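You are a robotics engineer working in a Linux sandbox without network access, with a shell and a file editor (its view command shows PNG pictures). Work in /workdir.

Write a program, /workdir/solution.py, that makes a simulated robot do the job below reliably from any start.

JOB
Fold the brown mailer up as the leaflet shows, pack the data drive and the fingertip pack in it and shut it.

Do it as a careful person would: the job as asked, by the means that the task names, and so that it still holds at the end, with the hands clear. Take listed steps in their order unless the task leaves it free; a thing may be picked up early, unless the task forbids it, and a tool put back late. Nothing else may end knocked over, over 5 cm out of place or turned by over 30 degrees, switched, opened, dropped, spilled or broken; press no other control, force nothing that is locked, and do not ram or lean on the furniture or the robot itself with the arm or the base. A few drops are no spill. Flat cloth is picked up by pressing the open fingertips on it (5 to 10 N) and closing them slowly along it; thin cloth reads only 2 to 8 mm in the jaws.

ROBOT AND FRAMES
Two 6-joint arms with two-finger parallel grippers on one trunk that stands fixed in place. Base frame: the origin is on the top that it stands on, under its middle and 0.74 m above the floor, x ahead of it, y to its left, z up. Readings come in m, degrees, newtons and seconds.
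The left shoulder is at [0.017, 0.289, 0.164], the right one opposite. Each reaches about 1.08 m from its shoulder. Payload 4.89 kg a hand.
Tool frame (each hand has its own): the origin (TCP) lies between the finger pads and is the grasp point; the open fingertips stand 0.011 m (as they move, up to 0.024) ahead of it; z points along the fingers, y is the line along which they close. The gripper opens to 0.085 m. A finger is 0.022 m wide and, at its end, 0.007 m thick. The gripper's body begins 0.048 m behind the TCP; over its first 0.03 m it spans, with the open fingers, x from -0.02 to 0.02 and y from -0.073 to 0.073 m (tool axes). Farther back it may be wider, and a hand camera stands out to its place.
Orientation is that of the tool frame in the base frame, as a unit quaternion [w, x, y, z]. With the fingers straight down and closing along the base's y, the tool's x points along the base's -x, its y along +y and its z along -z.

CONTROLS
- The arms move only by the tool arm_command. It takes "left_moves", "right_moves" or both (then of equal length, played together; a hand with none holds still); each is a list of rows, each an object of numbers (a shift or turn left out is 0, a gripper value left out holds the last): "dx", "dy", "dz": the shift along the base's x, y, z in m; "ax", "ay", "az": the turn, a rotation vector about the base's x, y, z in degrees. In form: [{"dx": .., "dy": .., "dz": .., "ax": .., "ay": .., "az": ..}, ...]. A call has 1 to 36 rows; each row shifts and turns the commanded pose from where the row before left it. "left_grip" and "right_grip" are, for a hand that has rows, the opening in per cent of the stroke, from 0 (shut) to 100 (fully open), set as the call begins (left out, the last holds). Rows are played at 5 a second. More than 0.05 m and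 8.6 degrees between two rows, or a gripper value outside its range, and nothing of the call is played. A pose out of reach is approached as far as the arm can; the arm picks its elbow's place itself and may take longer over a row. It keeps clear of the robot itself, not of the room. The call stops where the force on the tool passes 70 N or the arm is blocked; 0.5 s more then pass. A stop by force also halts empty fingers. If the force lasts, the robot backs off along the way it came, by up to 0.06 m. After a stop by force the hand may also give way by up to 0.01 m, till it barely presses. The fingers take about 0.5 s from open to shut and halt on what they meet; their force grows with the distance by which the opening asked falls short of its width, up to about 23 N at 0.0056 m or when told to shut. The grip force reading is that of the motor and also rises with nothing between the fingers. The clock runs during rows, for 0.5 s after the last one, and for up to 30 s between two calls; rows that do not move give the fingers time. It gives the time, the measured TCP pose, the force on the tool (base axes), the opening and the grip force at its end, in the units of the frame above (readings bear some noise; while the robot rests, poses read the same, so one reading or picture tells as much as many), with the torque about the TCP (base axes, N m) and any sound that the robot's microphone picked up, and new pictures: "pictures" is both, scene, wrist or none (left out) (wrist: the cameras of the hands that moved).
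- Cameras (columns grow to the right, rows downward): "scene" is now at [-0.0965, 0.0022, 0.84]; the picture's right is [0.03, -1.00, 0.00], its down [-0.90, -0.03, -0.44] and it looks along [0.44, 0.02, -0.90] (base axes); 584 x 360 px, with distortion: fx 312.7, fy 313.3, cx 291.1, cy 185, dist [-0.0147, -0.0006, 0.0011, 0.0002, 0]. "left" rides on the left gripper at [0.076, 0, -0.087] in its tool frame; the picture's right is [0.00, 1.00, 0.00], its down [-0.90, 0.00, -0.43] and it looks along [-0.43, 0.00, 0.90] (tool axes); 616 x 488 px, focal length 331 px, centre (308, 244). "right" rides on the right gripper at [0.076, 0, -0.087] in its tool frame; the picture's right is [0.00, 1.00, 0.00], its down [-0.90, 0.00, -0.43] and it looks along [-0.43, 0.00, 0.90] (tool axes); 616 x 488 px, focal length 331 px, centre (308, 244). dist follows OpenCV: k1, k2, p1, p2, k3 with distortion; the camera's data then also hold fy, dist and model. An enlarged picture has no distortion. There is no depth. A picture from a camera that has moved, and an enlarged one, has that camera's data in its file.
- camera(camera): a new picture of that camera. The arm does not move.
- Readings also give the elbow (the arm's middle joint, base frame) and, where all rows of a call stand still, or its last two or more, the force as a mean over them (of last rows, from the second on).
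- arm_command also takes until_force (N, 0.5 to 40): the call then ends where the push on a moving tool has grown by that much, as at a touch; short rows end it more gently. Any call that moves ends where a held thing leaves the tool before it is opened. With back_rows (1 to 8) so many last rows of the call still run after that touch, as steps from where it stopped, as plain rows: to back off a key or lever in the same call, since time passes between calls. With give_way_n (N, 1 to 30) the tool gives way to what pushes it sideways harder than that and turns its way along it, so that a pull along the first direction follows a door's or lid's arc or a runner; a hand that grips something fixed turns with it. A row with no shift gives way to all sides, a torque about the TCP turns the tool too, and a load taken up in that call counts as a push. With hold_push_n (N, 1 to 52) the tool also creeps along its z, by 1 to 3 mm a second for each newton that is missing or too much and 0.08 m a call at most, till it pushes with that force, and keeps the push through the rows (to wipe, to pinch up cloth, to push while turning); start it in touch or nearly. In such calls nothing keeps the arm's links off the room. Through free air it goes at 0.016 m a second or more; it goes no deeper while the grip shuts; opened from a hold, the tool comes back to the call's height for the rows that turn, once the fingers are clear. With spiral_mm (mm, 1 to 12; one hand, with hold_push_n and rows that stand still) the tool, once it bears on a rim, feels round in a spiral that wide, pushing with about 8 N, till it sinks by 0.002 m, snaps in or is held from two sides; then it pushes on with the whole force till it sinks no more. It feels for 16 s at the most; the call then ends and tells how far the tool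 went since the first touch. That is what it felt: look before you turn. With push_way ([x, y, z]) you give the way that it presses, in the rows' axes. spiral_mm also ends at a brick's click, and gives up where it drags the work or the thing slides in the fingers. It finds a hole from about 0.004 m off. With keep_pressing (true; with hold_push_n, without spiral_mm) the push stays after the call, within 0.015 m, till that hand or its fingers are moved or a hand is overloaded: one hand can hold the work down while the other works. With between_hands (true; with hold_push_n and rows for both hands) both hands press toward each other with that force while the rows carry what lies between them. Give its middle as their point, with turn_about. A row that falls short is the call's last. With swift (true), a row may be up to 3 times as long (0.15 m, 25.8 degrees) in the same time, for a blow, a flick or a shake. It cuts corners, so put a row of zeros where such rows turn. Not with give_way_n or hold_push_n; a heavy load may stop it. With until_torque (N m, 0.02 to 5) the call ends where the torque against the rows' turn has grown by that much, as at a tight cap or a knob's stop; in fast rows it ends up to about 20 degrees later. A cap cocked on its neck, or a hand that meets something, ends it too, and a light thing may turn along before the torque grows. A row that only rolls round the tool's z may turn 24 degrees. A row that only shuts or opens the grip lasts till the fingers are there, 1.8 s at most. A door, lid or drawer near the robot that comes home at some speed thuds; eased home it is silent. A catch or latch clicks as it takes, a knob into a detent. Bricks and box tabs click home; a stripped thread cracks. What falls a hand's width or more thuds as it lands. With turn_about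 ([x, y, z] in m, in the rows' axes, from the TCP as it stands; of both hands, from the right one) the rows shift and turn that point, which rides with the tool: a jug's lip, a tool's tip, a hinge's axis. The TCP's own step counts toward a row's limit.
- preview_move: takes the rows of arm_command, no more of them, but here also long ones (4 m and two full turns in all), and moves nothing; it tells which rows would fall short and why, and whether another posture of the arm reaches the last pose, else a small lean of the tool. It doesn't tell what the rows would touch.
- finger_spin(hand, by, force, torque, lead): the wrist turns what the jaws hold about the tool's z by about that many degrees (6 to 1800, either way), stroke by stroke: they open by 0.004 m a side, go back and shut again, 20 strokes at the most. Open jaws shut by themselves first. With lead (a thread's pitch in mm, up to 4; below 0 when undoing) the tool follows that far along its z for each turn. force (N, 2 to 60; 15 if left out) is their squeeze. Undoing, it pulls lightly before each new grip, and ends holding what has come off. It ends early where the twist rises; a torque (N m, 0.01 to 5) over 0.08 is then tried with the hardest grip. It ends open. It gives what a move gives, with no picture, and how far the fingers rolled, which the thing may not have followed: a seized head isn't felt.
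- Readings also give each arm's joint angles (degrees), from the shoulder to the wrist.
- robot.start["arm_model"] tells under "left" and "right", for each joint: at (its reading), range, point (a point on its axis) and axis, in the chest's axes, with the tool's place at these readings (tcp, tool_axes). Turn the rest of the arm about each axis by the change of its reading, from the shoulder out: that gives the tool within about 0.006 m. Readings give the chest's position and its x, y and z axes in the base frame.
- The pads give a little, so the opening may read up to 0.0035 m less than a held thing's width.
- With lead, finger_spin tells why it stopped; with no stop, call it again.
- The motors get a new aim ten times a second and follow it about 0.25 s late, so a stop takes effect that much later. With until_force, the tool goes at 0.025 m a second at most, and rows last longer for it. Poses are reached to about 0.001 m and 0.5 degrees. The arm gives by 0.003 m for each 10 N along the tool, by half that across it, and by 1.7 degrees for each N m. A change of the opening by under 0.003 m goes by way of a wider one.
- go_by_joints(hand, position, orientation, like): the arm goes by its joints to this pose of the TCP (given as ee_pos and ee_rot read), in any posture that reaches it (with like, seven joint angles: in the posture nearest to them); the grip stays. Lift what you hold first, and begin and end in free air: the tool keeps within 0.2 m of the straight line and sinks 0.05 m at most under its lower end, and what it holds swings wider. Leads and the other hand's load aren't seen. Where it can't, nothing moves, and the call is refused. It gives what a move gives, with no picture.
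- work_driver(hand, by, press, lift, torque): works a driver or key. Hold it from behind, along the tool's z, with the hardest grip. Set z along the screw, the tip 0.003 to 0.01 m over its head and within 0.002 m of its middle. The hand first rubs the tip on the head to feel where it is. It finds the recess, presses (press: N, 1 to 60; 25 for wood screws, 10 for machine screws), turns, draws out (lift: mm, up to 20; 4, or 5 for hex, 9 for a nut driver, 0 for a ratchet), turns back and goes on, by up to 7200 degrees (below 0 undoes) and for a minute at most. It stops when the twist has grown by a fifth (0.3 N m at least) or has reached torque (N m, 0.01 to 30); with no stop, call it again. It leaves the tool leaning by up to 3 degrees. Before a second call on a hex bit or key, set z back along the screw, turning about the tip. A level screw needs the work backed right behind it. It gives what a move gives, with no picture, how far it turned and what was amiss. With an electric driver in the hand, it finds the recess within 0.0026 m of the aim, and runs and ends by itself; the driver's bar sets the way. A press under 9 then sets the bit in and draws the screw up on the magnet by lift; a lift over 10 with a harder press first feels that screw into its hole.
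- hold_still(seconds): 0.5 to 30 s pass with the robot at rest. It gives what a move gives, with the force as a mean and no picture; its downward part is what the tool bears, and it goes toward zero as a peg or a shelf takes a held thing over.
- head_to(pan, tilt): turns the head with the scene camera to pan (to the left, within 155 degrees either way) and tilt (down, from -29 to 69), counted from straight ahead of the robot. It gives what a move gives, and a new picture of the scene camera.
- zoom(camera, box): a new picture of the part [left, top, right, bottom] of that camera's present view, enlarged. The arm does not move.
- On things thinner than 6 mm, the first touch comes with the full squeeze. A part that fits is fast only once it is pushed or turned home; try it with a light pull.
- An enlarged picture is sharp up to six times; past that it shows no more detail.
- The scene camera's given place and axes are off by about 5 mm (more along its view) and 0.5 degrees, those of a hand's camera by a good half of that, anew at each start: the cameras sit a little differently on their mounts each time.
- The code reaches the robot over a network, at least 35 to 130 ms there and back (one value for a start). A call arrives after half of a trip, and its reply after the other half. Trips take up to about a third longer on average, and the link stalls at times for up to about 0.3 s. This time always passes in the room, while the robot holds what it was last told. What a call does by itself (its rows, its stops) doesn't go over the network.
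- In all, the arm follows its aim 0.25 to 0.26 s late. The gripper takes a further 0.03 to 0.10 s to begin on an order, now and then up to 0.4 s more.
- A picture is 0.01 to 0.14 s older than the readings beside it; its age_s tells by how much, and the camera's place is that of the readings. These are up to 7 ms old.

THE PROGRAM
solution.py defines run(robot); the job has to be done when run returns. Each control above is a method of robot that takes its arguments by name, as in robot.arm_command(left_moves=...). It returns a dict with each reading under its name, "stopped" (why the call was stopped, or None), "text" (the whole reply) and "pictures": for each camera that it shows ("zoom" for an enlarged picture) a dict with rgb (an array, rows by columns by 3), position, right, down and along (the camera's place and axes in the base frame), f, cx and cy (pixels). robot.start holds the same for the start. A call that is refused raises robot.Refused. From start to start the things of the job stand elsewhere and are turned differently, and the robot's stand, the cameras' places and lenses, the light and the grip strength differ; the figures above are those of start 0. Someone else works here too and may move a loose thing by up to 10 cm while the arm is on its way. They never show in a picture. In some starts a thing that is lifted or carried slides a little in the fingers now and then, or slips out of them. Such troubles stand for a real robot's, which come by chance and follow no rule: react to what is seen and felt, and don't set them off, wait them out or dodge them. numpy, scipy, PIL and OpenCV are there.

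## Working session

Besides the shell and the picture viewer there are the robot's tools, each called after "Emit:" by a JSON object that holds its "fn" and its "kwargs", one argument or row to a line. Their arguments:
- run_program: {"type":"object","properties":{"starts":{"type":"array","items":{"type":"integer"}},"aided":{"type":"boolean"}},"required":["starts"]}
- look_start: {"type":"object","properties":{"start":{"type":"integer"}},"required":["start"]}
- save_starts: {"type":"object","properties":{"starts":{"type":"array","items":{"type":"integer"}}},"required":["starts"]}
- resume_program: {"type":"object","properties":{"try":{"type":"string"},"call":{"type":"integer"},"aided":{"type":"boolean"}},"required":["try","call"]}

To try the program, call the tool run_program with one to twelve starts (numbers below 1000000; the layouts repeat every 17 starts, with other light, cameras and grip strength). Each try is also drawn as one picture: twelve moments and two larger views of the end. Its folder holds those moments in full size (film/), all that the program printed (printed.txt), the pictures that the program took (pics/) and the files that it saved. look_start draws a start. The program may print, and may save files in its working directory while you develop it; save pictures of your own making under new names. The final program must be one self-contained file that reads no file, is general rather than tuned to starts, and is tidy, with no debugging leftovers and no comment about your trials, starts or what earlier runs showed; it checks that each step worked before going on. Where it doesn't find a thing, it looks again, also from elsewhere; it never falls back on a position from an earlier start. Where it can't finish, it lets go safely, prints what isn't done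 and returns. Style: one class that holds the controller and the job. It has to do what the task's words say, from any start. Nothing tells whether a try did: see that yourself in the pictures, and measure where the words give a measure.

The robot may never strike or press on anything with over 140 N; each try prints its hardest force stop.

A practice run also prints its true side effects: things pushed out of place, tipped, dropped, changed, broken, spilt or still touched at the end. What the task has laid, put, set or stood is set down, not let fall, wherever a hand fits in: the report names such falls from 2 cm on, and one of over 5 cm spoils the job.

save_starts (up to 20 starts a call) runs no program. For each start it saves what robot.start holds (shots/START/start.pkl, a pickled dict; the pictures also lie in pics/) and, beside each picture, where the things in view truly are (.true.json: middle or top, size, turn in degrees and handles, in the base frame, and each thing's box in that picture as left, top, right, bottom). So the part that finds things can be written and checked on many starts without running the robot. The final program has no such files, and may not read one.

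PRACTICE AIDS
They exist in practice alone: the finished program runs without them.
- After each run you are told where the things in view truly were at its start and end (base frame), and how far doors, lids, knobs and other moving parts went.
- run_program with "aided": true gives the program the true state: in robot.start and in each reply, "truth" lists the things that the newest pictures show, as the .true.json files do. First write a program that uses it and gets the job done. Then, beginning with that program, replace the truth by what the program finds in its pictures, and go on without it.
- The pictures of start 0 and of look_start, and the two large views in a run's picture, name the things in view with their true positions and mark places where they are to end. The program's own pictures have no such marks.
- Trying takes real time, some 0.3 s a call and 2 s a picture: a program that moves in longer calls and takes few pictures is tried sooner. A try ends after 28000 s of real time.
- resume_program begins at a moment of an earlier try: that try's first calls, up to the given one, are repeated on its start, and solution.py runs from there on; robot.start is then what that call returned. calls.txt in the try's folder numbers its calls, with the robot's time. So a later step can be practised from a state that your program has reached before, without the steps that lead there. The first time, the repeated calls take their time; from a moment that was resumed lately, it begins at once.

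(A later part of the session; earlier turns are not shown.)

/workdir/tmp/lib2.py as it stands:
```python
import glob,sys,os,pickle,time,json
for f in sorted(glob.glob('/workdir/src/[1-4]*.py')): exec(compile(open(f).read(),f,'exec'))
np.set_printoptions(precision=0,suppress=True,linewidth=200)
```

```bash
cd /workdir && cat src/60_job.py
```

```text
    # ------------------------------------------------------------ moving the things

    def plan_transfer(self, name, start, goals, mailer=None):
        """A way to take a thing from start to one of the goals (place, height of the surface, height to travel at).

        The grasp leans along the thing's length, alike at both ends so that the thing is set down flat.
        Only on the way to a spot on the table may the jaws come at it askew, and turn it as they shut.
        """
        width = ITEMS[name][2]
        plates = self.obstacles(mailer, besides=name)
        into_box = goals[0][1] > 0
        leans = ((25, 0), (20, 0), (30, 0), (15, 0), (35, -8), (40, -16), (40, 0), (45, -24)) if into_box else (
            (25, 0), (10, 0), (35, 0), (45, 0), (55, 0))
        twists = (0,) if into_box else (0, 12, -12, 24, -24)
        own = LEFT if start[1] > 0 else RIGHT
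        for least, twist, hand in itertools.product((8, 0), twists, (own, -own)):
            asides = [(vec(x, -hand * y, z), parked(-hand)[1]) for x, y, z in (
                (430, 320, 260), (540, 450, 330), (380, 600, 330), (600, 200, 400))]
            others = [self.spheres(-hand, pose) for pose in asides]
            for (lean, offset), spin, flip in itertools.product(leans, (180, 0), (0, 180)):
                taken = vec(*start[:2], start[2] + flip + twist)
                pick = item_grasp(taken, 2, lean, spin, offset)
                if not arm_model(hand, pick, 80)[0] or any(alike(pick, tried) for tried in self.tried_grasps):
                    continue
                load = rods(*[(*to_base(taken, (vec([-35, y, 10], [35, y, 10]), Rot.identity()))[0], 12, 4) for y in (-16, 16)])
                load[:, :3] = pick[1].inv().apply(load[:, :3] - pick[0])
                for aside, other in zip(asides, others):
                    around = other, plates, self.edge
                    if path_clearance(hand, [shifted(pick, 0, 0, z) for z in (85, 40, 0)], 80, *around) < least:
                        continue
                    for place, surface, height in goals:
                        put = item_grasp(place, surface + 2, lean, spin, offset)
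                        if path_clearance(hand, [shifted(put, 0, 0, z) for z in (85, 50, 25, 0)], width + 8, *around) < least / 2:
                            continue
                        carry = route(hand, shifted(pick, 0, 0, height), shifted(put, 0, 0, height - surface), width, *around, load)
                        if (carry and all(pose[0][0] < max(self.edge - 15, pick[0][0]) for pose in carry)
                                and route(hand, parked(hand), shifted(pick, 0, 0, 70), 85, *around)):
                            return dict(hand=hand, aside=aside, turn=flip + twist, grasp=(lean, spin, offset),
                                        pick=pick, carry=carry, height=height, put=put, goal=place)
        return None

    def transfer(self, name, plan):
        hand, width, planned = plan['hand'], ITEMS[name][2], self.items[name]

        def grasp(z):
            turned = planned[2] + wrap(self.items[name][2] - planned[2], 180) + plan['turn']
            return item_grasp(vec(*self.items[name][:2], turned), z, *plan['grasp'])

        def check_hold():
            if not self.holds(hand, width):
                raise RuntimeError(f'the {name} is not in the jaws')

        def lower(pose):
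            self.play({hand: line(self.aim[hand], shifted(pose, 0, 0, -3), 10)}, until_force=5, carrying=True)
            return self.aim[hand][0][2] - pose[0][2]

        self.tried_grasps.append(plan['pick'])
        self.travel(-hand, plan['aside'])
        self.travel(hand, grasp(72), gap=85)
        there = self.spot_item(name, [self.view(HAND[hand]), self.zoom(vec(*planned[:2], 0)[None], 130)], planned, 0.45)
        moved = self.items[name] - planned
        if not there or np.linalg.norm(moved[:2]) > 20 or abs(wrap(moved[2], 180)) > 12:
            raise RuntimeError(f'the {name} is not where it was')
        self.play({hand: [grasp(z) for z in (72, 50, 30)]}, gap=80)
        self.play({hand: line(self.aim[hand], grasp(2), 5)}, until_force=8)
        pick = self.aim[hand]
        lift = [shifted(pick, 0, 0, z) for z in span(0, plan['height'], 15)]
        self.grip(hand, 0, rest=1)
        try:
            for path in (lift, plan['carry']):
                check_hold()
                self.play({hand: path}, carrying=True)
            check_hold()
            if lower(plan['put']) > 28:
                raise RuntimeError(f'the {name} caught on something on its way down')
            self.items[name] = plan['goal']
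        except RuntimeError:
            if self.holds(hand, width):
                way = [pick, *lift, *plan['carry'], plan['put']]
                self.play({hand: way[nearest_on(way, self.aim[hand])[0]:0:-1] + lift[:1]}, carrying=True)
                lower(pick)
            raise
        finally:
            self.grip(hand, min(max(self.opening(hand), width) + 10, 85))
            self.play({hand: [shifted(self.aim[hand], 0, 0, z) for z in span(0, max(plan['height'] + 28 - self.aim[hand][0][2], 35), 15)]})

    def relocate(self, name):
        """Set a thing down at a spot that is clear of the blank's sweep and easy to pick from."""
        start = self.items[name]
        side = LEFT if start[1] > 0 else RIGHT
        spots = [vec(x, side * y, yaw) for y in (405, 370) for x in (min(self.edge - 62, 300), 265) for yaw in (0, -side * 25)]
        others = [place for other, place in self.items.items() if other != name]
        spots = [spot for spot in spots if all(np.linalg.norm(spot[:2] - place[:2]) > 100 for place in others)]
        plan = spots and self.plan_transfer(name, start, [(spot, 0, 20) for spot in spots])
        if not plan:
            raise RuntimeError(f'no hand can take the {name} where it lies')
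        self.transfer(name, plan)
        self.park(plan['hand'])
        self.park(-plan['hand'])
        self.find_item(name)

    def plan_packing(self, name, place, fold):
        """The way into the free half of the box that stands at place."""
        sides = [LEFT, RIGHT] if self.items[name][1] > 0 else [RIGHT, LEFT]
        for _, v in self.packed.values():
            sides = [-np.sign(v)]
        goals = [(vec(*to_base(place, (vec(-4, side * 35, 0), DOWN))[0][:2], place[2]), CARD, 85) for side in sides]
        return self.plan_transfer(name, self.items[name], goals, mailer_plates(place, fold))

    def look_inside(self, name):
        """Tell whether a thing lies in the box."""
        hand = max(HAND, key=lambda hand: np.linalg.norm(self.aim[hand][0] - parked(hand)[0]) - self.aim[hand][0][2])
        self.park(-hand)
        self.travel(hand, overview(hand, self.place[0] + 120, hand * self.place[1] + 20, 22, 0), gap=85)
        found = inside_box(self.view(HAND[hand]), self.place, name)
        self.park(hand)
        if found is not None:
            self.packed[name] = found
        return found is not None

    def pack(self, name, again):
        self.square_up()
        if again and self.look_inside(name):
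            return
        self.find_item(name)
        plan = self.plan_packing(name, self.place, self.fold)
        if not plan:
            self.relocate(name)
            plan = self.plan_packing(name, self.place, self.fold)
        if not plan:
            raise RuntimeError(f'no way is found to take the {name} into the box')
        self.transfer(name, plan)
        if not self.look_inside(name):
            raise RuntimeError(f'the {name} is not seen in the box')

    # ------------------------------------------------------------ the flat blank and its end walls

    def corner_fingers(self, side, place, room, heights):
        """A finger of each hand at opposite corners of the blank, in the base frame.

        It is lower where the card sags over the table's edge, and leans more where it is near its own shoulder.
        """
        goals = {}
        for hand in HAND:
            corner = to_base(place, (vec(-hand * side * 76, hand * 180, 0), DOWN))[0]
            sag = np.clip((corner[0] - self.edge - 20) / 4, 0, 5)
            lean = np.interp(np.hypot(corner[0] - 60, corner[1] - 420 * hand), [170, 270], [30, 10])
            goals[hand] = to_base(place, corner_finger(hand, side, room, heights[hand] - sag, lean))
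        return goals

    def plan_turn(self):
        """Which side's ears to hang over the table's edge, the blank's place then, and the things in its way."""
        plans = []
        for side, offset in itertools.product((LEFT, RIGHT), (90, 60, 30, 0)):
            goal = vec(self.edge - 63, -side * offset, -90 * side)
            if not all(arm_model(-end * side, to_base(goal, ear_pinch(end, side, angle, away)), 30)[0]
                       for end in (FRONT, BACK) for angle, away in ((0, 60), (30, 70), (45, 0), (90, 0), (135, 0))):
                continue
            room, gaps = 20, dict.fromkeys(self.items, 25)
            for place in np.linspace(self.place, goal, 12):
                fingers = self.corner_fingers(side, place, 6, dict.fromkeys(HAND, 5))
                room = min(room, *(clearance(hand, fingers[hand], 0, self.spheres(-hand, fingers[-hand]), [], self.edge)
                                   for hand in HAND))
                for name, lies in self.items.items():
                    rim = rz(lies[2]).apply(ring(*ITEMS[name][0][:2], 2)) + vec(*lies[:2], 0)
                    gaps[name] = min(gaps[name], *(plate_distance(plate, rim).min()
                                                   for plate in mailer_plates(place, {}).values()))
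            in_way = [name for name, gap in gaps.items() if gap < 4]
            score = room + 20 * min(room, 0) + sum(gaps.values()) / 4 - 25 * len(in_way) - abs(goal[2] - self.place[2]) / 8
            plans.append((score, side, goal, in_way))
        return max(plans, key=lambda plan: plan[0])[1:]

    def turn_blank(self):
        """Slide the blank, caged between two fingers, until the ears of one side hang over the table's edge."""
        side, goal, in_way = self.plan_turn()
        self.first_side = side
        if np.linalg.norm(goal[:2] - self.place[:2]) < 10 and abs(goal[2] - self.place[2]) < 4:
            return goal
        box = self.packing_place()
        for name in ITEMS:
            if name in in_way or not self.plan_packing(name, box, FORMED):
                self.find_item(name)
                self.relocate(name)
                if self.look(HAND) > 15:
                    raise RuntimeError('the blank has been moved')

        def fingers_to(room, z, **options):
            self.reach_both(self.corner_fingers(side, self.place, room, dict.fromkeys(HAND, z)), **options)

        self.swing_both(self.corner_fingers(side, self.place, 12, dict.fromkeys(HAND, 80)), gap=0)
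        if self.look(HAND) > 15:
            raise RuntimeError('the blank has been moved')
        fingers_to(12, 6)
        fingers_to(12, -2, step=3, rest=1)
        fingers_to(1.5, -0.3, step=3, rest=1)
        calls = int((np.linalg.norm(goal[:2] - self.place[:2]) / 8 + abs(goal[2] - self.place[2]) / 2.4) / 8) + 1
        heights = dict.fromkeys(HAND, -0.3)
        for places in np.linspace(self.place, goal, 8 * calls + 1)[1:].reshape(calls, 8, 3):
            steps = [self.corner_fingers(side, place, 1.5, heights) for place in places]
            self.play({hand: [step[hand] for step in steps] for hand in HAND})
            self.place = places[-1]
            for hand in HAND:
                position, push = self.measured(hand)[0], self.force(hand)[2]
                if position[0] < self.edge:
                    above = position[2] - self.aim[hand][0][2] + heights[hand] + 0.3
                    change = max(push - 2, 0) / 2.7 if push > 1.5 else -above
                    heights[hand] = np.clip(heights[hand] + 0.7 * change, -2.5, 1.5)
        fingers_to(6, 4)
        fingers_to(10, 120)
        return goal

    def fold_end_walls(self, again):
        """Pinch an ear of each end wall and fold the wall far over, so that it springs back to upright."""
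        self.look(HAND, WALL_DOUBTS if again else ())
        flat = not any(self.fold.get(('wall', end)) for end in (FRONT, BACK))
        goal = self.turn_blank() if flat else self.place
        side = self.first_side
        hands = {BACK: side, FRONT: -side}
        self.swing_both({hand: to_base(self.place, (vec(end * 150, side * 200, 180), pointing((0, -0.4 * side, -1), (end, 0, 0))))
                         for end, hand in hands.items()})
        self.look()
        if np.linalg.norm(goal[:2] - self.place[:2]) > 14 or abs(goal[2] - self.place[2]) > 5:
            raise RuntimeError('the blank is not at the edge of the table')
        angles = {end: self.fold.get(('wall', end), 0) for end in hands}

        def pinches(least, away):
            return {hand: to_base(self.place, ear_pinch(end, side, max(angles[end], least), away)) for end, hand in hands.items()}

        def fold(end, angle):
            self.sweep(hands[end], lambda a: ear_pinch(end, side, a), angles[end], angle, 6, rest=1)
            angles[end] = self.fold['wall', end] = angle
            self.check_pinch(hands[end])

        self.reach_both(pinches(30, 70), gap=30)
        self.reach_both(pinches(0, 60))
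        self.reach_both(pinches(0, 0), step=15, rest=1)
        self.reach_both(pinches(0, 0), gap=0, rest=2)
        for hand in HAND:
            self.check_pinch(hand)
        for end, seconds, after in ((FRONT, 6, 40), (BACK, 5, 76)):
            fold(end, 135)
            self.wait(seconds)
            fold(end, after)
        self.carry(HAND, (self.edge - 73, np.clip(goal[1], -30, 30), -90 * side))
        self.let_go(side, 70)
        self.overfold_back_wall(side)
        fold(FRONT, 75)
        self.let_go(-side, 70)
        self.fold.update({('wall', FRONT): 80, ('wall', BACK): 82, 'lid': 0})
        self.look(doubts=WALL_DOUBTS)
        if self.fold['wall', FRONT] < 60 or self.fold['wall', BACK] < 70:
            raise RuntimeError('the end walls do not stand')

    def overfold_back_wall(self, hand):
        """The lid's weight pulls the back wall down, so it is pushed further over than a pinch can take it."""
        start = back_wall_push(hand, 68, 12)
        self.swing_to(hand, shifted(start, -30, hand * 150, 30), gap=0)
        self.reach(hand, start)
        self.sweep(hand, lambda a: back_wall_push(hand, a), 68, 158, 5, rest=1)
        self.wait(8)
        self.sweep(hand, lambda a: back_wall_push(hand, a), 158, 78, 5)
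        self.shift(hand, -20, hand * 190, 60)

    # ------------------------------------------------------------ the side walls

    def packing_place(self):
        return vec(min(self.edge - 95, 275), 0, 0)

    def hold_front_wall(self, hand):
        angle = self.fold['wall', FRONT]
        self.shift(hand, 0, 0, 50)
        self.swing_to(hand, front_wall_pinch(hand, angle, 80), gap=60)
        if self.look() > 15:
            raise RuntimeError('the mailer has been moved')
        self.reach(hand, front_wall_pinch(hand, angle))
        self.grip(hand, 0)
        self.sweep(hand, lambda a: front_wall_pinch(hand, a), angle, 89, 7.5, rest=1)
        self.fold['wall', FRONT] = 89
        self.check_pinch(hand)

    def square_up(self):
        """Find the open box, and slide it back to its place if it has left it."""
        self.look(HAND)
        off = self.place - self.packing_place()
        if np.linalg.norm(off[:2]) > 28 or abs(off[2]) > 7:
            hand = LEFT if off[1] > 0 else RIGHT
            self.hold_front_wall(hand)
            self.carry([hand], self.packing_place())
            self.let_go(hand)
            self.park(hand)
            self.look(HAND)

    def fold_ear(self, end, side):
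        """Push an ear far over, so that it springs back to square."""
        wall, start = self.fold['wall', end], -20 if end == BACK else -5
        first = ear_push(end, side, start, wall, 8)
        outside = shifted(first, end * (22 if end == BACK else 6), 0, 0)
        self.swing_to(side, shifted(outside, 0, side * 80, 60), gap=0)
        self.reach(side, outside)
        self.reach(side, first, step=10)
        self.sweep(side, lambda a: ear_push(end, side, a, wall), start, 153, 7, rest=1)
        self.wait(6)
        self.sweep(side, lambda a: ear_push(end, side, a, wall), 153, 65, 10)
        self.shift(side, 0, side * 50, 50)
        self.fold['ear', end, side] = 89

    def right_back_wall(self, side):
        """Push the lid's wing forward, so that the back ear lies low enough for the side wall to roll over it."""
        def at(u, up=0):
            return touching((u, side * 122, 145 + up), (-1, 0, 0), leaning(side, 0, 10))

        self.swing_to(side, shifted(at(-110, 60), 0, side * 70, 0), gap=0)
        self.reach(side, at(-135, 40))
        self.reach(side, at(-130))
        self.reach(side, at(-56), step=12, rest=3)
        self.reach(side, at(-95), step=4)
        self.shift(side, 0, side * 80, 0)
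        self.fold['wall', BACK] = 86

    def roll_side(self, side):
        """Raise the outer wall from below, then roll the inner wall over the ears between the closing fingers."""
        self.swing_to(side, (vec(30, side * 290, 60), from_side(side, 70)), gap=0)
        self.reach(side, (vec(30, side * 285, -50), from_side(side, 100)))
        self.reach(side, side_wall_push(side, 0, 25))
        self.sweep(side, lambda a: side_wall_push(side, a), 0, 90, 6, rest=1)
        self.wait(3)
        self.shift(side, 0, 0, 15, count=2, gap=50)
        self.reach(side, side_roll(side, 0, 80), count=5, gap=80, rest=1)
        self.fold.update(side_angles(side, 90, 88, 92))
        for gap, start, end in ((80, 0, 90), (55, 90, 122), (38, 122, 146), (27, 146, 160), (18, 160, 170)):
            self.sweep(side, lambda bend: side_roll(side, bend, gap), start, end, 7, gap=gap, rest=1)
        self.reach(side, with_tip_at((0, side * 104.3, 20), from_side(side, 0, 20)), count=4, gap=0, rest=3)
        self.grip(side, 8, rest=2)
        self.grip(side, 12)
        self.grip(side, 40)
        self.withdraw(side, 90)

    def seat_tabs(self, side):
        """Press on the wall's top until its tabs are home in their slots."""
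        def at(u, z):
            return touching((u, side * 101, z), UP, from_side(side, 0, 15))

        self.reach(side, at(-15, 80), gap=0)
        self.reach(side, at(-15, 57), step=3, rest=3)
        self.reach(side, at(-15, 66), step=4)
        self.reach(side, at(-15, 117))
        self.shift(side, 30, side * 60, 80)

    def side_locked(self, side):
        self.look(doubts=[side_doubts(side)])
        return self.fold['outer', side] > 80

    def close_side(self, side, again):
        """One hand holds the box by its front wall and turns this side to the table's edge; the other folds."""
        holder = -side
        if again or side != self.first_side:
            self.look(HAND, [side_doubts(side)] if again else ())
        self.hold_front_wall(holder)
        if self.fold['outer', side] < 80:
            self.carry([holder], (self.edge - 83, 0, -50 * side))
            self.look()
            for _ in range(3):
                for end in (BACK, FRONT):
                    if self.fold.get(('ear', end, side), 0) < 60:
                        self.fold_ear(end, side)
                self.look(HAND, [[{('ear', end, side): angle} for angle in (-15, 10, 35)] for end in (BACK, FRONT)])
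                if min(self.fold['ear', end, side] for end in (BACK, FRONT)) > 60:
                    break
            else:
                raise RuntimeError('an ear is not folded in')
            for attempt in range(3):
                if attempt or again or side == self.first_side:
                    self.right_back_wall(side)
                self.roll_side(side)
                if self.side_locked(side):
                    self.seat_tabs(side)
                    if self.side_locked(side):
                        break
            else:
                raise RuntimeError('the side wall springs open again')
            self.fold['wall', BACK] = 89
            self.park(side)
        self.carry([holder], (self.edge - 83, 30 * side, 0) if side == self.first_side else self.packing_place())
        self.let_go(holder)
        self.park(holder)

    # ------------------------------------------------------------ the lid

    def hold_tuck(self, hand, depth):
        pinch = tuck_pinch(hand, depth)
        self.swing_to(hand, withdrawn(pinch, depth + 30), gap=80)
        if self.look() > 15:
            raise RuntimeError('the mailer has been moved')
        self.reach(hand, pinch)
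        self.grip(hand, 0, rest=1)
        self.check_pinch(hand)

    def fold_wing(self, side, again):
        """One hand holds the lid by its tuck flap; the other folds the wing far over, so that it stays square."""
        self.square_up()
        self.hold_tuck(-side, 66)
        start = wing_push(side, -5, 12)
        self.swing_to(side, shifted(start, 30, side * 20, 110), gap=0)
        self.reach(side, shifted(start, 0, 0, 70))
        self.reach(side, start)
        self.sweep(side, lambda a: wing_push(side, a), -5, 160, 8, rest=1)
        self.wait(6)
        self.sweep(side, lambda a: wing_push(side, a), 160, 70, 12)
        self.shift(side, 20, side * 20, 90)
        self.fold['wing', side] = 92
        self.park(side)
        self.let_go(-side, 90)
        self.park(-side)
        self.look(HAND, [[{('wing', side): angle} for angle in (0, 30, 55)]])
        if self.fold['wing', side] < 80:
            raise RuntimeError('the wing is not folded in')

    def crease_tuck(self, hand):
        """Fold the tuck flap only to square: its spring against the front wall is what holds the lid shut."""
        self.hold_tuck(hand, 38)
        self.sweep(hand, lambda a: tuck_pinch(hand, 38, min(a, 18), max(a - 18, 0.3 * a)), 0, 122, 6, rest=1)
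        self.wait(4)
        self.sweep(hand, lambda a: tuck_pinch(hand, 38, 6 + (a - 56) / 4, a), 104, 56, 6)
        self.let_go(hand, 60)
        self.fold.update(lid=3, tuck=58)

    def shut_lid(self, again):
        """One hand steers the tuck flap in behind the front wall while the other backs the box."""
        pusher, backer = RIGHT, LEFT
        if again:
            self.look(HAND, LID_DOUBTS)
        if self.fold.get('tuck', 0) < 40:
            self.square_up()
            self.crease_tuck(pusher)
            self.look([backer], LID_DOUBTS)
            if self.fold['tuck'] < 40:
                raise RuntimeError('the tuck flap is not folded')
        if self.fold['lid'] < 68:
            self.tuck_in(pusher, backer)
        else:
            self.swing_to(pusher, shifted(lid_press(pusher, 70, 70), 0, 0, 40), gap=70)
        self.sweep(pusher, lambda a: lid_press(pusher, a, 70), 73, 91, 1.5, rest=1)
        self.wait(8)
        self.fold.update(lid=89, tuck=91)
        self.shift(pusher, 0, 0, 8, step=4)
        self.shift(pusher, 0, 0, 72)
        self.park(pusher)
        self.wait(5)
        self.look(HAND, LID_DOUBTS)
        if self.fold['lid'] < 85:
            raise RuntimeError('the lid does not stay shut')

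    def tuck_in(self, pusher, backer):
        lid, tuck = self.fold['lid'], self.fold['tuck']
        if lid < 15:
            lids, tucks = [6, 20, 35, 55, 66, 73], [56, 76, 92, 110, 115, 112]
        else:
            lids, tucks = [lid + 2, max(55, lid + 8), 66, 73], [tuck - 2, 110, 115, 112]

        def push(angle, away=0):
            return tuck_push(pusher, angle, np.interp(angle, lids, tucks), 42, away)

        def push_on(start, end):
            self.sweep(pusher, push, start, end, 1.5 if lid < 15 else 0.5, rest=1)
            self.fold.update(lid=end - 4, tuck=np.interp(end, lids, tucks))

        self.swing_to(pusher, shifted(push(lids[0], 40), 50, 0, 30), gap=42)
        self.reach(pusher, push(lids[0], 25))
        self.reach(pusher, push(lids[0]))
        backed = max(33, lids[0])
        push_on(lids[0], backed)
        stop = touching((-68, backer * 25, 45), (-1, 0, 0), leaning(backer, -4, 14), 85)
        self.swing_to(backer, shifted(stop, -15, backer * 70, 190), gap=85)
        self.reach(backer, shifted(stop, -12, backer * 15, 80))
        self.reach(backer, shifted(stop, -12, 0, 0))
        self.reach(backer, stop, step=4)
        pressed = max(52, lids[1] - 3)
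        push_on(backed, pressed)
        lag = {hand: rz(-self.place[2]).apply(self.measured(hand)[0] - self.aim[hand][0])[0] for hand in HAND}
        self.place = self.place + vec(*cs(self.place[2]), 0) * (lag[backer] - lag[pusher] - 1.5)
        push_on(pressed, 74)
        self.reach(pusher, lid_press(pusher, 73, 70), count=3, gap=70, rest=1)
        self.reach(backer, shifted(stop, -12, 0, 0))
        self.reach(backer, shifted(stop, -12, backer * 40, 190))
        self.park(backer)

    # ------------------------------------------------------------ the whole job

    def steps(self):
        """What is to be done, the method that does it (told whether it is a repeat), and how often it may be tried."""
        return [
            ('finding the blank and the things', lambda again: self.survey(), 3),
            ('folding the front and back walls', self.fold_end_walls, 5),
            ('closing the first side wall', lambda again: self.close_side(self.first_side, again), 3),
            ('closing the second side wall', lambda again: self.close_side(-self.first_side, again), 3),
            *[(f'packing the {name}', lambda again, name=name: self.pack(name, again), 6) for name in ITEMS],
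            *[(f'folding the {HAND[side]} wing', lambda again, side=side: self.fold_wing(side, again), 3) for side in HAND],
            ('shutting the lid', self.shut_lid, 4),
        ]

    def attempt(self, title, step, tries):
        for number in range(tries):
            try:
                if number:
                    self.clear_hands()
                step(number > 0)
                return True
            except (RuntimeError, self.robot.Refused) as setback:
                print(f'While {title}: {setback}')
        return False

    def run(self):
        steps = self.steps()
        for number, (title, step, tries) in enumerate(steps):
            if not self.attempt(title, step, tries):
                self.attempt('letting go', lambda again: self.clear_hands(), 1)
                print('Not done:', ', '.join(title for title, _, _ in steps[number:]))
                return
        print('The mailer is folded, packed and shut.')


def run(robot):
    MailerJob(robot).run()
```

```bash
cd /workdir && cat src/30_arm.py src/dev.py; cat sm.py; cat lg.sh; cat tmp/lk.py; ls; ls runs | tail -20
```

```text
# ---------------------------------------------------------------- arm and gripper

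def tip_reach(gap):
    """How far the fingertips stand ahead of the TCP."""
    return float(np.interp(gap, [0, 20, 40, 60, 75, 85], [23.8, 23.8, 22.3, 18.9, 14.6, 11]))


def tip_corners(turn, gap=0):
    return turn.apply([(a * 11, b * (gap / 2 + 7), tip_reach(gap)) for a in (1, -1) for b in (1, -1)])


def with_tip_at(point, turn, gap=0):
    return np.asarray(point, float) - turn.apply(tip_reach(gap) * UP), turn


def touching(point, normal, turn, gap=0):
    """The pose whose fingertips, centred over point, just touch the plane there with this outer normal."""
    corners, normal = tip_corners(turn, gap), np.asarray(normal, float)
    middle = corners.mean(0)
    return np.asarray(point, float) - middle - normal * ((corners - middle) @ normal).min(), turn


def pointing(along, x):
    """The tool's rotation from the way that its fingers point and, roughly, its x axis."""
    along, x = np.asarray(along, float) / np.linalg.norm(along), np.asarray(x, float)
    x = x - along * (x @ along)
    x /= np.linalg.norm(x)
    return Rot.from_matrix(np.c_[x, np.cross(along, x), along])


def leaning(hand, forward=0, outward=0, yaw=90):
    """Fingers down, wrist leant forward and outward; the camera is behind at yaw 0 and outside at 90."""
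    return ry(forward) * rx(-hand * outward) * rz(-hand * yaw) * DOWN


def shifted(pose, *shift):
    return pose[0] + vec(*shift), pose[1]


def withdrawn(pose, distance):
    return pose[0] - pose[1].apply(distance * UP), pose[1]


def hinged(pose, point, turn):
    return point + turn.apply(pose[0] - point), turn * pose[1]


def line(start, end, step=40, count=None):
    twist = (end[1] * start[1].inv()).as_rotvec()
    count = count or int(max(np.linalg.norm(end[0] - start[0]) / step, np.degrees(np.linalg.norm(twist)) / 7.5)) + 1
    return [(start[0] + (end[0] - start[0]) * f, Rot.from_rotvec(twist * f) * start[1])
            for f in np.arange(1, count + 1) / count]


def wrist_frame(hand, pose):
    """Shoulder, wrist, and the arm's plane (ahead, aside, down the wrist's link) for a pose in the base frame."""
    along = pose[1].apply(UP)
    shoulder, wrist = vec(60, 420 * hand, 164), pose[0] - 242 * along
    x, y, _ = wrist - shoulder
    pan = np.arctan2(y, x) + hand * np.arcsin(134 / max(np.hypot(x, y), 134))
    ahead, aside = vec(np.cos(pan), np.sin(pan), 0), hand * vec(np.sin(pan), -np.cos(pan), 0)
    pitch = np.arctan2(-along @ ahead, -along[2])
    return shoulder, wrist, ahead, aside, ahead * np.cos(pitch) - UP * np.sin(pitch)


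def wrist_roll(hand, pose):
    """The last joint's angle, about the tool's z."""
    link, (x, _, along) = wrist_frame(hand, pose)[-1], pose[1].as_matrix().T
    return np.degrees(np.arctan2(np.cross(x, link) @ along, -link @ x))


def swing(hand, start, end, count=None):
    """A straight path in the base frame that turns the tool the way that keeps its last joint in range."""
    a, b = start[1].apply(UP), end[1].apply(UP)
    tilt = np.cross(a, b)
    tilt *= np.arctan2(np.linalg.norm(tilt), a @ b) / (np.linalg.norm(tilt) + 1e-9)
    first, last = wrist_roll(hand, start), wrist_roll(hand, end)
    turning = np.degrees(np.linalg.norm(tilt)) + abs(last - first)
    count = count or int(max(np.linalg.norm(end[0] - start[0]) / 40, turning / 7)) + 1
    path = []
    for f in np.arange(1, count + 1) / count:
        position, turn = start[0] + (end[0] - start[0]) * f, Rot.from_rotvec(tilt * f) * start[1]
        path.append((position, turn * rz(first + (last - first) * f - wrist_roll(hand, (position, turn)))))
    return path


def arm_model(hand, pose, gap):
    """Whether the arm can take a pose in the base frame, and the spheres (x, y, z, radius) that then cover
    the upper arm, the lower arm, the gripper and its fingers."""
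    shoulder, wrist, ahead, aside, link = wrist_frame(hand, pose)
    along = pose[1].apply(UP)
    cuff = wrist - 100 * link - 134 * aside
    out = cuff - shoulder
    bend = np.arccos(np.clip((out @ out - 425 ** 2 - 392 ** 2) / (2 * 425 * 392), -1, 1))
    lift = np.arctan2(out @ ahead, out[2]) - np.arctan2(392 * np.sin(bend), 425 + 392 * np.cos(bend))
    nod = np.degrees(lift + bend - np.arctan2(-link[2], link @ ahead))
    reached = (np.hypot(*(wrist - shoulder)[:2]) > 150 and 15 < np.degrees(bend) < 156 and -60 < nod < 265
               and abs(along @ aside) < 0.97 and abs(wrist_roll(hand, pose)) < 170)
    upper = ahead * np.sin(lift) + UP * np.cos(lift)
    elbow = shoulder + 425 * upper

    def on_tool(*point):
        return pose[0] + turn @ point

    tip, half, turn = tip_reach(gap), gap / 2, pose[1].as_matrix()
    upper_arm = rods((shoulder - 140 * UP, shoulder + 20 * UP, 66, 4),
                     (shoulder + 38 * aside, shoulder + 158 * aside, 60, 4),
                     (shoulder + 138 * aside, elbow + 138 * aside, 52, 10),
                     (elbow + 27 * aside, elbow + 147 * aside, 55, 3))
    lower_arm = rods((elbow, cuff, 40, 11), (cuff - 13 * aside, cuff + 127 * aside, 40, 5),
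                     (wrist - 110 * link, wrist + 10 * link, 40, 4))
    gripper = rods((wrist - 20 * along, on_tool(0, 0, -105), 40, 6), (on_tool(0, -50, -75), on_tool(0, 50, -75), 20, 5),
                   (on_tool(80, 0, -98), on_tool(45, 0, -112), 21, 2), (on_tool(-42, 0, -92), on_tool(-42, 0, -110), 20, 2))
    fingers = rods(*[(on_tool(0, s * (half + 3), tip - 10), on_tool(0, s * (half + 22), tip - 55), 11, 6) for s in (1, -1)])
    open_hand = rods((wrist, on_tool(0, 0, -105), 48, 5), (on_tool(0, -59, -55), on_tool(0, 59, -55), 26, 4),
                     (on_tool(0, -46, 0), on_tool(0, 46, 0), 17, 3))
    reached &= sphere_gap(open_hand, upper_arm[:-3]) > 35
    return reached, (upper_arm, lower_arm, gripper, fingers)


def rods(*rods):
    """Rows of spheres, each row given by its two ends, the radius and their number."""
    return np.array([(*(a + (b - a) * i / (count - 1)), radius) for a, b, radius, count in rods for i in range(count)])


def sphere_gap(some, others):
    return (np.linalg.norm(some[:, None, :3] - others[:, :3], axis=-1) - some[:, 3:] - others[:, 3]).min()


MAST = rods((0 * UP, 20 * UP, 50, 2), (60 * UP, 780 * UP, 42, 19))


def clearance(hand, pose, gap, other, plates, edge, load=None):
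    """The least room (mm) that an arm has beyond its margins; below 0 where the pose won't do.

    other are the spheres of the other arm, edge is the table's, load a carried thing's spheres in the tool frame.
    """
    reached, (upper, lower, body, fingers) = arm_model(hand, pose, gap)
    if not reached:
        return -100
    if load is not None:
        fingers = np.vstack([fingers, np.c_[pose[0] + pose[1].apply(load[:, :3]), load[:, 3]]])
    arm = np.vstack([upper[4:], lower, body])

    def above_table(spheres):
        return (np.hypot(np.maximum(spheres[:, 0] - edge, 0), np.maximum(spheres[:, 2], 0)) - spheres[:, 3]).min()

    room = min(sphere_gap(np.vstack([lower[11:], body]), upper[:-3]) - 18, sphere_gap(fingers, upper) - 10,
               sphere_gap(arm, MAST) - 5, sphere_gap(fingers, MAST) - 3, above_table(arm) - 8,
               3 * (above_table(fingers) + 6), sphere_gap(np.vstack([arm, fingers]), other) - 22)
    for plate in plates:
        if room > -20:
            room = min(room, (plate_distance(plate, arm[:, :3]) - arm[:, 3]).min() - 4,
                       (plate_distance(plate, fingers[:, :3]) - fingers[:, 3]).min())
    return room


def path_clearance(hand, path, *surroundings):
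    room = np.inf
    for pose in path[::-1]:
        room = min(room, clearance(hand, pose, *surroundings))
        if room < 0:
            break
    return room


def route(hand, start, end, *surroundings):
    """A free path in the base frame: straight, or by a point further up or out. None if there is none.

    From a start that is itself too near something, the path may not come any nearer.
    """
    least = min(clearance(hand, start, *surroundings) - 3, 0)
    direct = swing(hand, start, end)
    middle = swing(hand, start, end, 2)[0]
    detours = [[shifted(start, x, 0, z)] for x, z in ((0, 70), (70, 30))]
    detours += [[shifted(middle, x, hand * y, z)] for x, y, z in ((60, 0, 40), (130, 0, 60), (60, 0, 160), (200, 60, 160))]
    detours += [[shifted(start, x, 0, z), shifted(end, x, 0, z)] for x, z in ((0, 120), (100, 100), (60, 220))]
    detours += [[(vec(x, hand * y, z), parked(hand)[1])] for x, y, z in itertools.product((400, 520), (0, 150, -150), (200, 330))]
    for stops in [[]] + detours:
        stops = [start, *stops, end]
        path = direct if len(stops) == 2 else [pose for a, b in zip(stops, stops[1:]) for pose in swing(hand, a, b)]
        if all(clearance(hand, pose, *surroundings) >= (least if i < 4 else 0) for i, pose in enumerate(path)):
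            return path
    return None


def parked(hand):
    """Out of the way, with the hand's camera on the mailer."""
    return vec(430, 320 * hand, 260), leaning(hand, 12, 22)


def overview(hand, x, y, lean, yaw):
    return vec(x, y * hand, 285), leaning(hand, lean, 0, yaw)


def rows_between(start, end):
    turn = np.degrees((end[1] * start[1].inv()).magnitude())
    return int(max(np.linalg.norm(end[0] - start[0]) / 48, turn / 8.4)) + 1


def alike(one, other):
    return np.linalg.norm(one[0] - other[0]) < 10 and np.degrees((one[1] * other[1].inv()).magnitude()) < 4


def as_rows(poses):
    steps = [np.r_[(b[0] - a[0]) / 1000, np.degrees((b[1] * a[1].inv()).as_rotvec())] for a, b in zip(poses, poses[1:])]
    return [dict(zip(('dx', 'dy', 'dz', 'ax', 'ay', 'az'), step.tolist())) for step in steps]


def nearest_on(poses, pose):
    """The row of a path, and the pose within it, that are nearest to a pose."""
    fine = [(row, between) for row, (a, b) in enumerate(zip(poses, poses[1:])) for between in [a] + line(a, b, 0.3)]
    return min(fine, key=lambda entry: np.linalg.norm(entry[1][0] - pose[0]))




# ================= dev only
import pickle, sys, time, builtins
LOG = open('log.txt', 'w')
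def print(*a): builtins.print(*a, file=LOG, flush=True)
np.set_printoptions(precision=0, suppress=True, linewidth=200)
SHORT = {'front wall': ('wall', 1), 'back wall': ('wall', -1), 'lid': 'lid', 'tuck flap': 'tuck'}
for _n, _s in (('right', 1), ('left', -1)):
    SHORT.update({_n + ' front ear': ('ear', 1, _s), _n + ' back ear': ('ear', -1, _s), _n + ' outer wall': ('outer', _s),
                  _n + ' wall top': ('top', _s), _n + ' inner wall': ('inner', _s), _n + ' lid wing': ('wing', _s)})
def nm(k):
    if isinstance(k, str): return k
    if k[0] == 'wall': return 'FW' if k[1] > 0 else 'BW'
    if k[0] == 'ear': return ('f' if k[1] > 0 else 'b') + 'e' + '+-'[k[2] < 0]
    return k[0][0].upper() + '+-'[k[1] < 0]
class Spy:
    def __init__(s, robot): s.r = robot; s.start = robot.start; s.Refused = robot.Refused; s.T = {}; s.new = {}; s.n = 0; s.t = 0; s.note(robot.start)
    def note(s, r):
        tr = r.get('truth') or []
        if isinstance(tr, dict): tr = tr['things']
        for t in tr:
            n = t['name'].replace('brown mailer ', '').replace('brown ', ''); s.T[n] = t; s.new[n] = t
        s.t = r.get('time', s.t)
    def __getattr__(s, name):
        def f(**k):
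            r = getattr(s.r, name)(**k); s.n += 1; s.note(r); return r
        return f
_locate = locate_mailer
def locate_mailer(*a):
    Dev.share, _, Dev.seen = r = _locate(*a); return r
class Dev(MailerJob):
    FORCE = 16
    def __init__(s, robot): super().__init__(Spy(robot)); s.logs = []; s.views = []; s.states = {}
    def where(s):
        f = sys._getframe(2); o = []
        while f:
            if f.f_code.co_name not in ('play', 'follow', 'sweep', 'reach', 'reach_both', 'swing_both', 'swing_to', 'shift', 'withdraw', 'grip', 'wait', 'travel', '<lambda>', 'attempt', 'run', 'call', 'look', '<module>'): o.append(f'{f.f_code.co_name}:{f.f_lineno}')
            f = f.f_back
        return o[0] if o else ''
    def say(s, *a): print(f'#{s.robot.n} {s.robot.t:.0f}s', *a)
    def call(s, control, **k):
        super().call(control, **k); r = s.reply
        std = ('time', 'left_', 'right_', 'chest', 'head pan', 'left joints allow', 'right joints allow', 'camera', 'picture', 'stops so far')
        ex = ' | '.join(l for l in r['text'].split('\n') if l and not l.startswith(std)) if control != 'head_to' else ''
        ex = ex.replace('the force on the tool changed by as much as was asked', 'touch').replace('the commanded pose', 'cmd').split('; cmd')[0]
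        F = {h: s.force(h) for h in HAND}
        if control == 'arm_command' and max(np.linalg.norm(f) for f in F.values()) > s.FORCE or (ex and 'hold' not in control) or 'heard' in ex:
            s.say('f', s.where(), *[f"{HAND[h][0]}{rz(-s.place[2]).apply(F[h])} g{s.opening(h):.0f}" for h in HAND if np.linalg.norm(F[h]) > 4], ex[:150])
    def play(s, *a, **k):
        r = super().play(*a, **k)
        s.states[s.robot.n] = pickle.dumps({n: v for n, v in vars(s).items() if n in ('aim', 'gap', 'white', 'camera_error', 'edge', 'place', 'fold', 'first_side', 'items', 'packed')})
        return r
    def make_view(s, camera, picture):
        v = super().make_view(camera, picture); s.views.append(v); return v
    def true_place(s):
        t = s.robot.T.get('mailer')
        return vec(t['centre'][0] * 1000, t['centre'][1] * 1000, t['yaw'] - 90) if t else np.full(3, np.nan)
    def sweep(s, *a, **k):
        r = super().sweep(*a, **k); w = s.where()
        if w.split(':')[0] in ('push_on', 'shut_lid'):
            s.robot.new = {}; s.robot.camera(camera='scene'); T = {SHORT[n]: t['now'] for n, t in s.robot.new.items() if n in SHORT}
            s.say('P', w, 'off', s.true_place() - s.place, *[f'{nm(k)}{T[k]:.0f}' for k in ('lid', 'tuck', ('wall', 1), ('wall', -1), ('wing', 1), ('wing', -1)) if k in T], *[rz(-s.place[2]).apply(s.force(h)) for h in HAND])
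        return r
    def look_inside(s, name):
        s.views = []; r = super().look_inside(name); t = s.robot.T.get(name)
        s.say('inside', name[:4], s.packed.get(name), t and (np.array(t['centre']) * 1000, t['yaw'], t['tilt'])); s.keep('inside', name=name, place=s.place); return r
    def keep(s, kind, **k):
        s.logs.append(dict(kind=kind, call=s.robot.n, truth=dict(s.robot.new), views=[{n: (cv2.imencode('.jpg', np.clip(x * 180, 0, 255).astype(np.uint8), [cv2.IMWRITE_JPEG_QUALITY, 95, cv2.IMWRITE_JPEG_SAMPLING_FACTOR, 0x111111])[1] if n == 'rgb' else cv2.imencode('.png', x.astype(np.uint8))[1] if n == 'clear' else x) for n, x in v.items() if n not in ('brown', 'blue', 'dark', 'bright')} for v in s.views[-3:]], **k))
    def look(s, hands=(), doubts=()):
        s.robot.new = {}; s.views = []; before = s.place, dict(s.fold)
        try: return super().look(hands, doubts)
        finally:
            e = s.place - s.true_place(); e[2] = wrap(e[2]); T = {SHORT[n]: t['now'] for n, t in s.robot.new.items() if n in SHORT}
            s.last = getattr(s, 'last', {})
            o = ' '.join(f"{nm(k)}{a:.0f}" + (f"/{s.seen[k]:.0f}" if k in s.seen and abs(s.seen[k] - a) > 6 else '') for k, a in T.items() if abs(a - s.last.get(k, 0)) > 2.5 or (k in s.seen and abs(s.seen[k] - a) > 12))
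            s.last.update(T)
            s.say('L', s.where(), s.place, 'moved', s.place - before[0], 'err', e, f'q{s.share:.2f}', o, *[f'{nm(k)}->{v:.0f}' for k, v in s.fold.items() if abs(v - before[1].get(k, 0)) > 9])
            s.keep('look', before=before, after=(s.place, dict(s.fold), dict(s.seen)), doubts=doubts, where=s.where())
    def spot_item(s, name, views, near=None, least=0.7):
        r = super().spot_item(name, views, near, least); t = s.robot.T.get(name)
        tp = vec(t['centre'][0] * 1000, t['centre'][1] * 1000, t['yaw']) if t else np.full(3, np.nan)
        e = s.items.get(name, np.zeros(3)) - tp; e[2] = wrap(e[2], 180)
        s.say('I', s.where(), name[:4], r, 'true', tp, 'err', e, 'tilt', t and t['tilt'], 'z', t and t['centre'][2]); s.views = list(views); s.keep('item', name=name, near=near, where=s.where()); s.views = []
        return r
    def survey(s):
        super().survey(); s.say('survey', s.place, 'err', np.round(s.place - s.true_place(), 1).tolist(), 'edge', s.edge)
    def plan_turn(s):
        r = super().plan_turn(); s.say('turn', r); return r
    def transfer(s, name, plan):
        s.say('transfer', name[:4], plan['hand'], plan['grasp'], plan['turn'], plan['goal']); super().transfer(name, plan)
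    def save(s):
        pickle.dump(s.logs, open('looks.pkl', 'wb')); pickle.dump((s.states, {n: v for n, v in (s.scene or {}).items() if n in ('camera', 'position', 'axes', 'focal', 'centre', 'dist')}), open('states.pkl', 'wb'))
    def restore(s, state, scene):
        vars(s).update(pickle.loads(state)); s.packed = s.packed or {}; vars(s).pop('seen', None); s.scene = dict(scene, rgb=np.zeros((360, 584, 3)))
def run(robot):
    job = Dev(robot); t = time.process_time()
    try: job.run()
    finally:
        job.say('end cpu', round(time.process_time() - t)); job.save()
"""sm.py RUNPREFIX [all]: the notable lines of the logs"""
import sys,glob,re
for d in sorted(glob.glob(f'runs/{sys.argv[1]}*')):
    print('==',d[5:])
    for l in open(d+'/log.txt'):
        l=l.rstrip(); w=l.split(); k=w[2] if l[0]=='#' else 'X'; keep=True
        if k=='L':
            e=[abs(float(x)) for x in re.search(r'err \[(.*?)\]',l).group(1).split()]; m=[abs(float(x)) for x in re.search(r'moved \[(.*?)\]',l).group(1).split()]; q=float(re.search(r' q([\d.]+)',l).group(1))
            keep=max(e)>2.5 or q<0.7 or '->' in l or max(m)>(25 if 'fold_end' in l or 'shut_lid' in l else 10)
        elif k=='I':
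            e=[abs(float(x)) for x in re.search(r'err \[(.*?)\]',l).group(1).split()]; keep=max(e)>3.5 or ('False' in l and 'find_item' not in l)
        elif k=='f': keep=not ('left the tool' in l and 'roll_side' in l or 'touch' in l or 'heard: click' in l or 'seat_tabs' in l or 'overfold' in l)
        elif k in('P','survey','turn'): keep=len(sys.argv)>2
        elif k=='inside': keep='None' in l or len(sys.argv)>2
        if keep: print(re.sub(r'\[ +','[',re.sub(r'(\d)\.(?=[ \]])',r'\1',re.sub(' +',' ',l)))[:175])
cut -c1-${W:-170} runs/$1/log.txt | awk -v a=${2:-0} -v b=${3:-9999} "{n=substr(\$1,2)+0; if(\$1 ~ /^#/) k=n; if(k>=a&&k<=b) print}"
exec(open('/workdir/tmp/lib2.py').read())
SHORT = {'front wall': ('wall', 1), 'back wall': ('wall', -1), 'lid': 'lid', 'tuck flap': 'tuck'}
for _n, _s in (('right', 1), ('left', -1)):
    SHORT.update({_n + ' front ear': ('ear', 1, _s), _n + ' back ear': ('ear', -1, _s), _n + ' outer wall': ('outer', _s),
                  _n + ' wall top': ('top', _s), _n + ' inner wall': ('inner', _s), _n + ' lid wing': ('wing', _s)})
_C={}
def logs(run):
    if run not in _C:
        L=pickle.load(open(f'/workdir/runs/{run}/looks.pkl','rb')); T={}
        for e in L: T.update(e['truth']); e['all']=dict(T)
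        _C[run]=L
    return _C[run]
def get(run,call): return [e for e in logs(run) if e['call']==call][-1]
def dec(x,d): return x if x.ndim==d and x.shape[-1]>1 else cv2.imdecode(x,-1)
def views(e): return [dict(v,rgb=dec(v['rgb'],3).astype(np.float32)/180,clear=dec(v['clear'],2).astype(np.float32)) for v in e['views']]
def truth(e):
    t=e['all']['mailer']; return vec(t['centre'][0]*1000,t['centre'][1]*1000,t['yaw']-90),{SHORT[n]:t['now'] for n,t in e['all'].items() if n in SHORT}
def draw(v,sets,scale=1):
    im=np.clip(v['rgb']*200*(0.75+0.25*v['clear'][...,None]),0,255).astype(np.uint8); im=cv2.resize(im,None,fx=scale,fy=scale)
    for plates,col in sets:
        for p in plates.values():
            c=plate_corners(p); px=(project(v,c[:len(c)//2]*.5+c[len(c)//2:]*.5)[0]+.5)*scale-.5; cv2.polylines(im,[np.round(px*16).astype(np.int32)],True,col,1,cv2.LINE_AA,4)
    return im
def show(ims,cols=2,w=640,f='/workdir/tmp/a.png'):
    ims=[cv2.resize(i,(w,int(i.shape[0]*w/i.shape[1])),interpolation=cv2.INTER_AREA) for i in ims]; h=max(i.shape[0] for i in ims)
    ims=[np.pad(i,((0,h-i.shape[0]),(0,0),(0,0))) for i in ims]+[np.zeros((h,w,3),np.uint8)]*(-len(ims)%cols)
    cv2.imwrite(f,np.vstack([np.hstack(ims[i:i+cols]) for i in range(0,len(ims),cols)])[...,::-1])
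if __name__=='__main__':
    ims=[]
    for a in sys.argv[1:]:
        run,call=a.split(':'); e=get(run,int(call))
        for v in views(e): ims.append(draw(v,[(mailer_plates(e['after'][0],e['after'][2]),(255,0,0))] if e['kind']=='look' and not os.environ.get('RAW') else []))
    show(ims,2 if len(ims)<5 else 3,640 if len(ims)<5 else 520)
__pycache__
arm.py
dry.py
dry2.py
edge.py
exp.py
exp_full.py
exp_side1.py
fitprev.py
geo.py
last.sh
lg.sh
lib.py
lib_v2.py
mk.sh
mont.py
pics
rect.py
res.sh
runs
shots
sm.py
solution.py
src
start0
tmp
035_start27
035_start28
035_start29
035_start30
035_start31
035_start32
035_start33
036_start0
036_start11
037_start11
038_start0
038_start11
038_start5
039_start5
040_start11
040_start5
041_start11
041_start12
041_start4
041_start9
```

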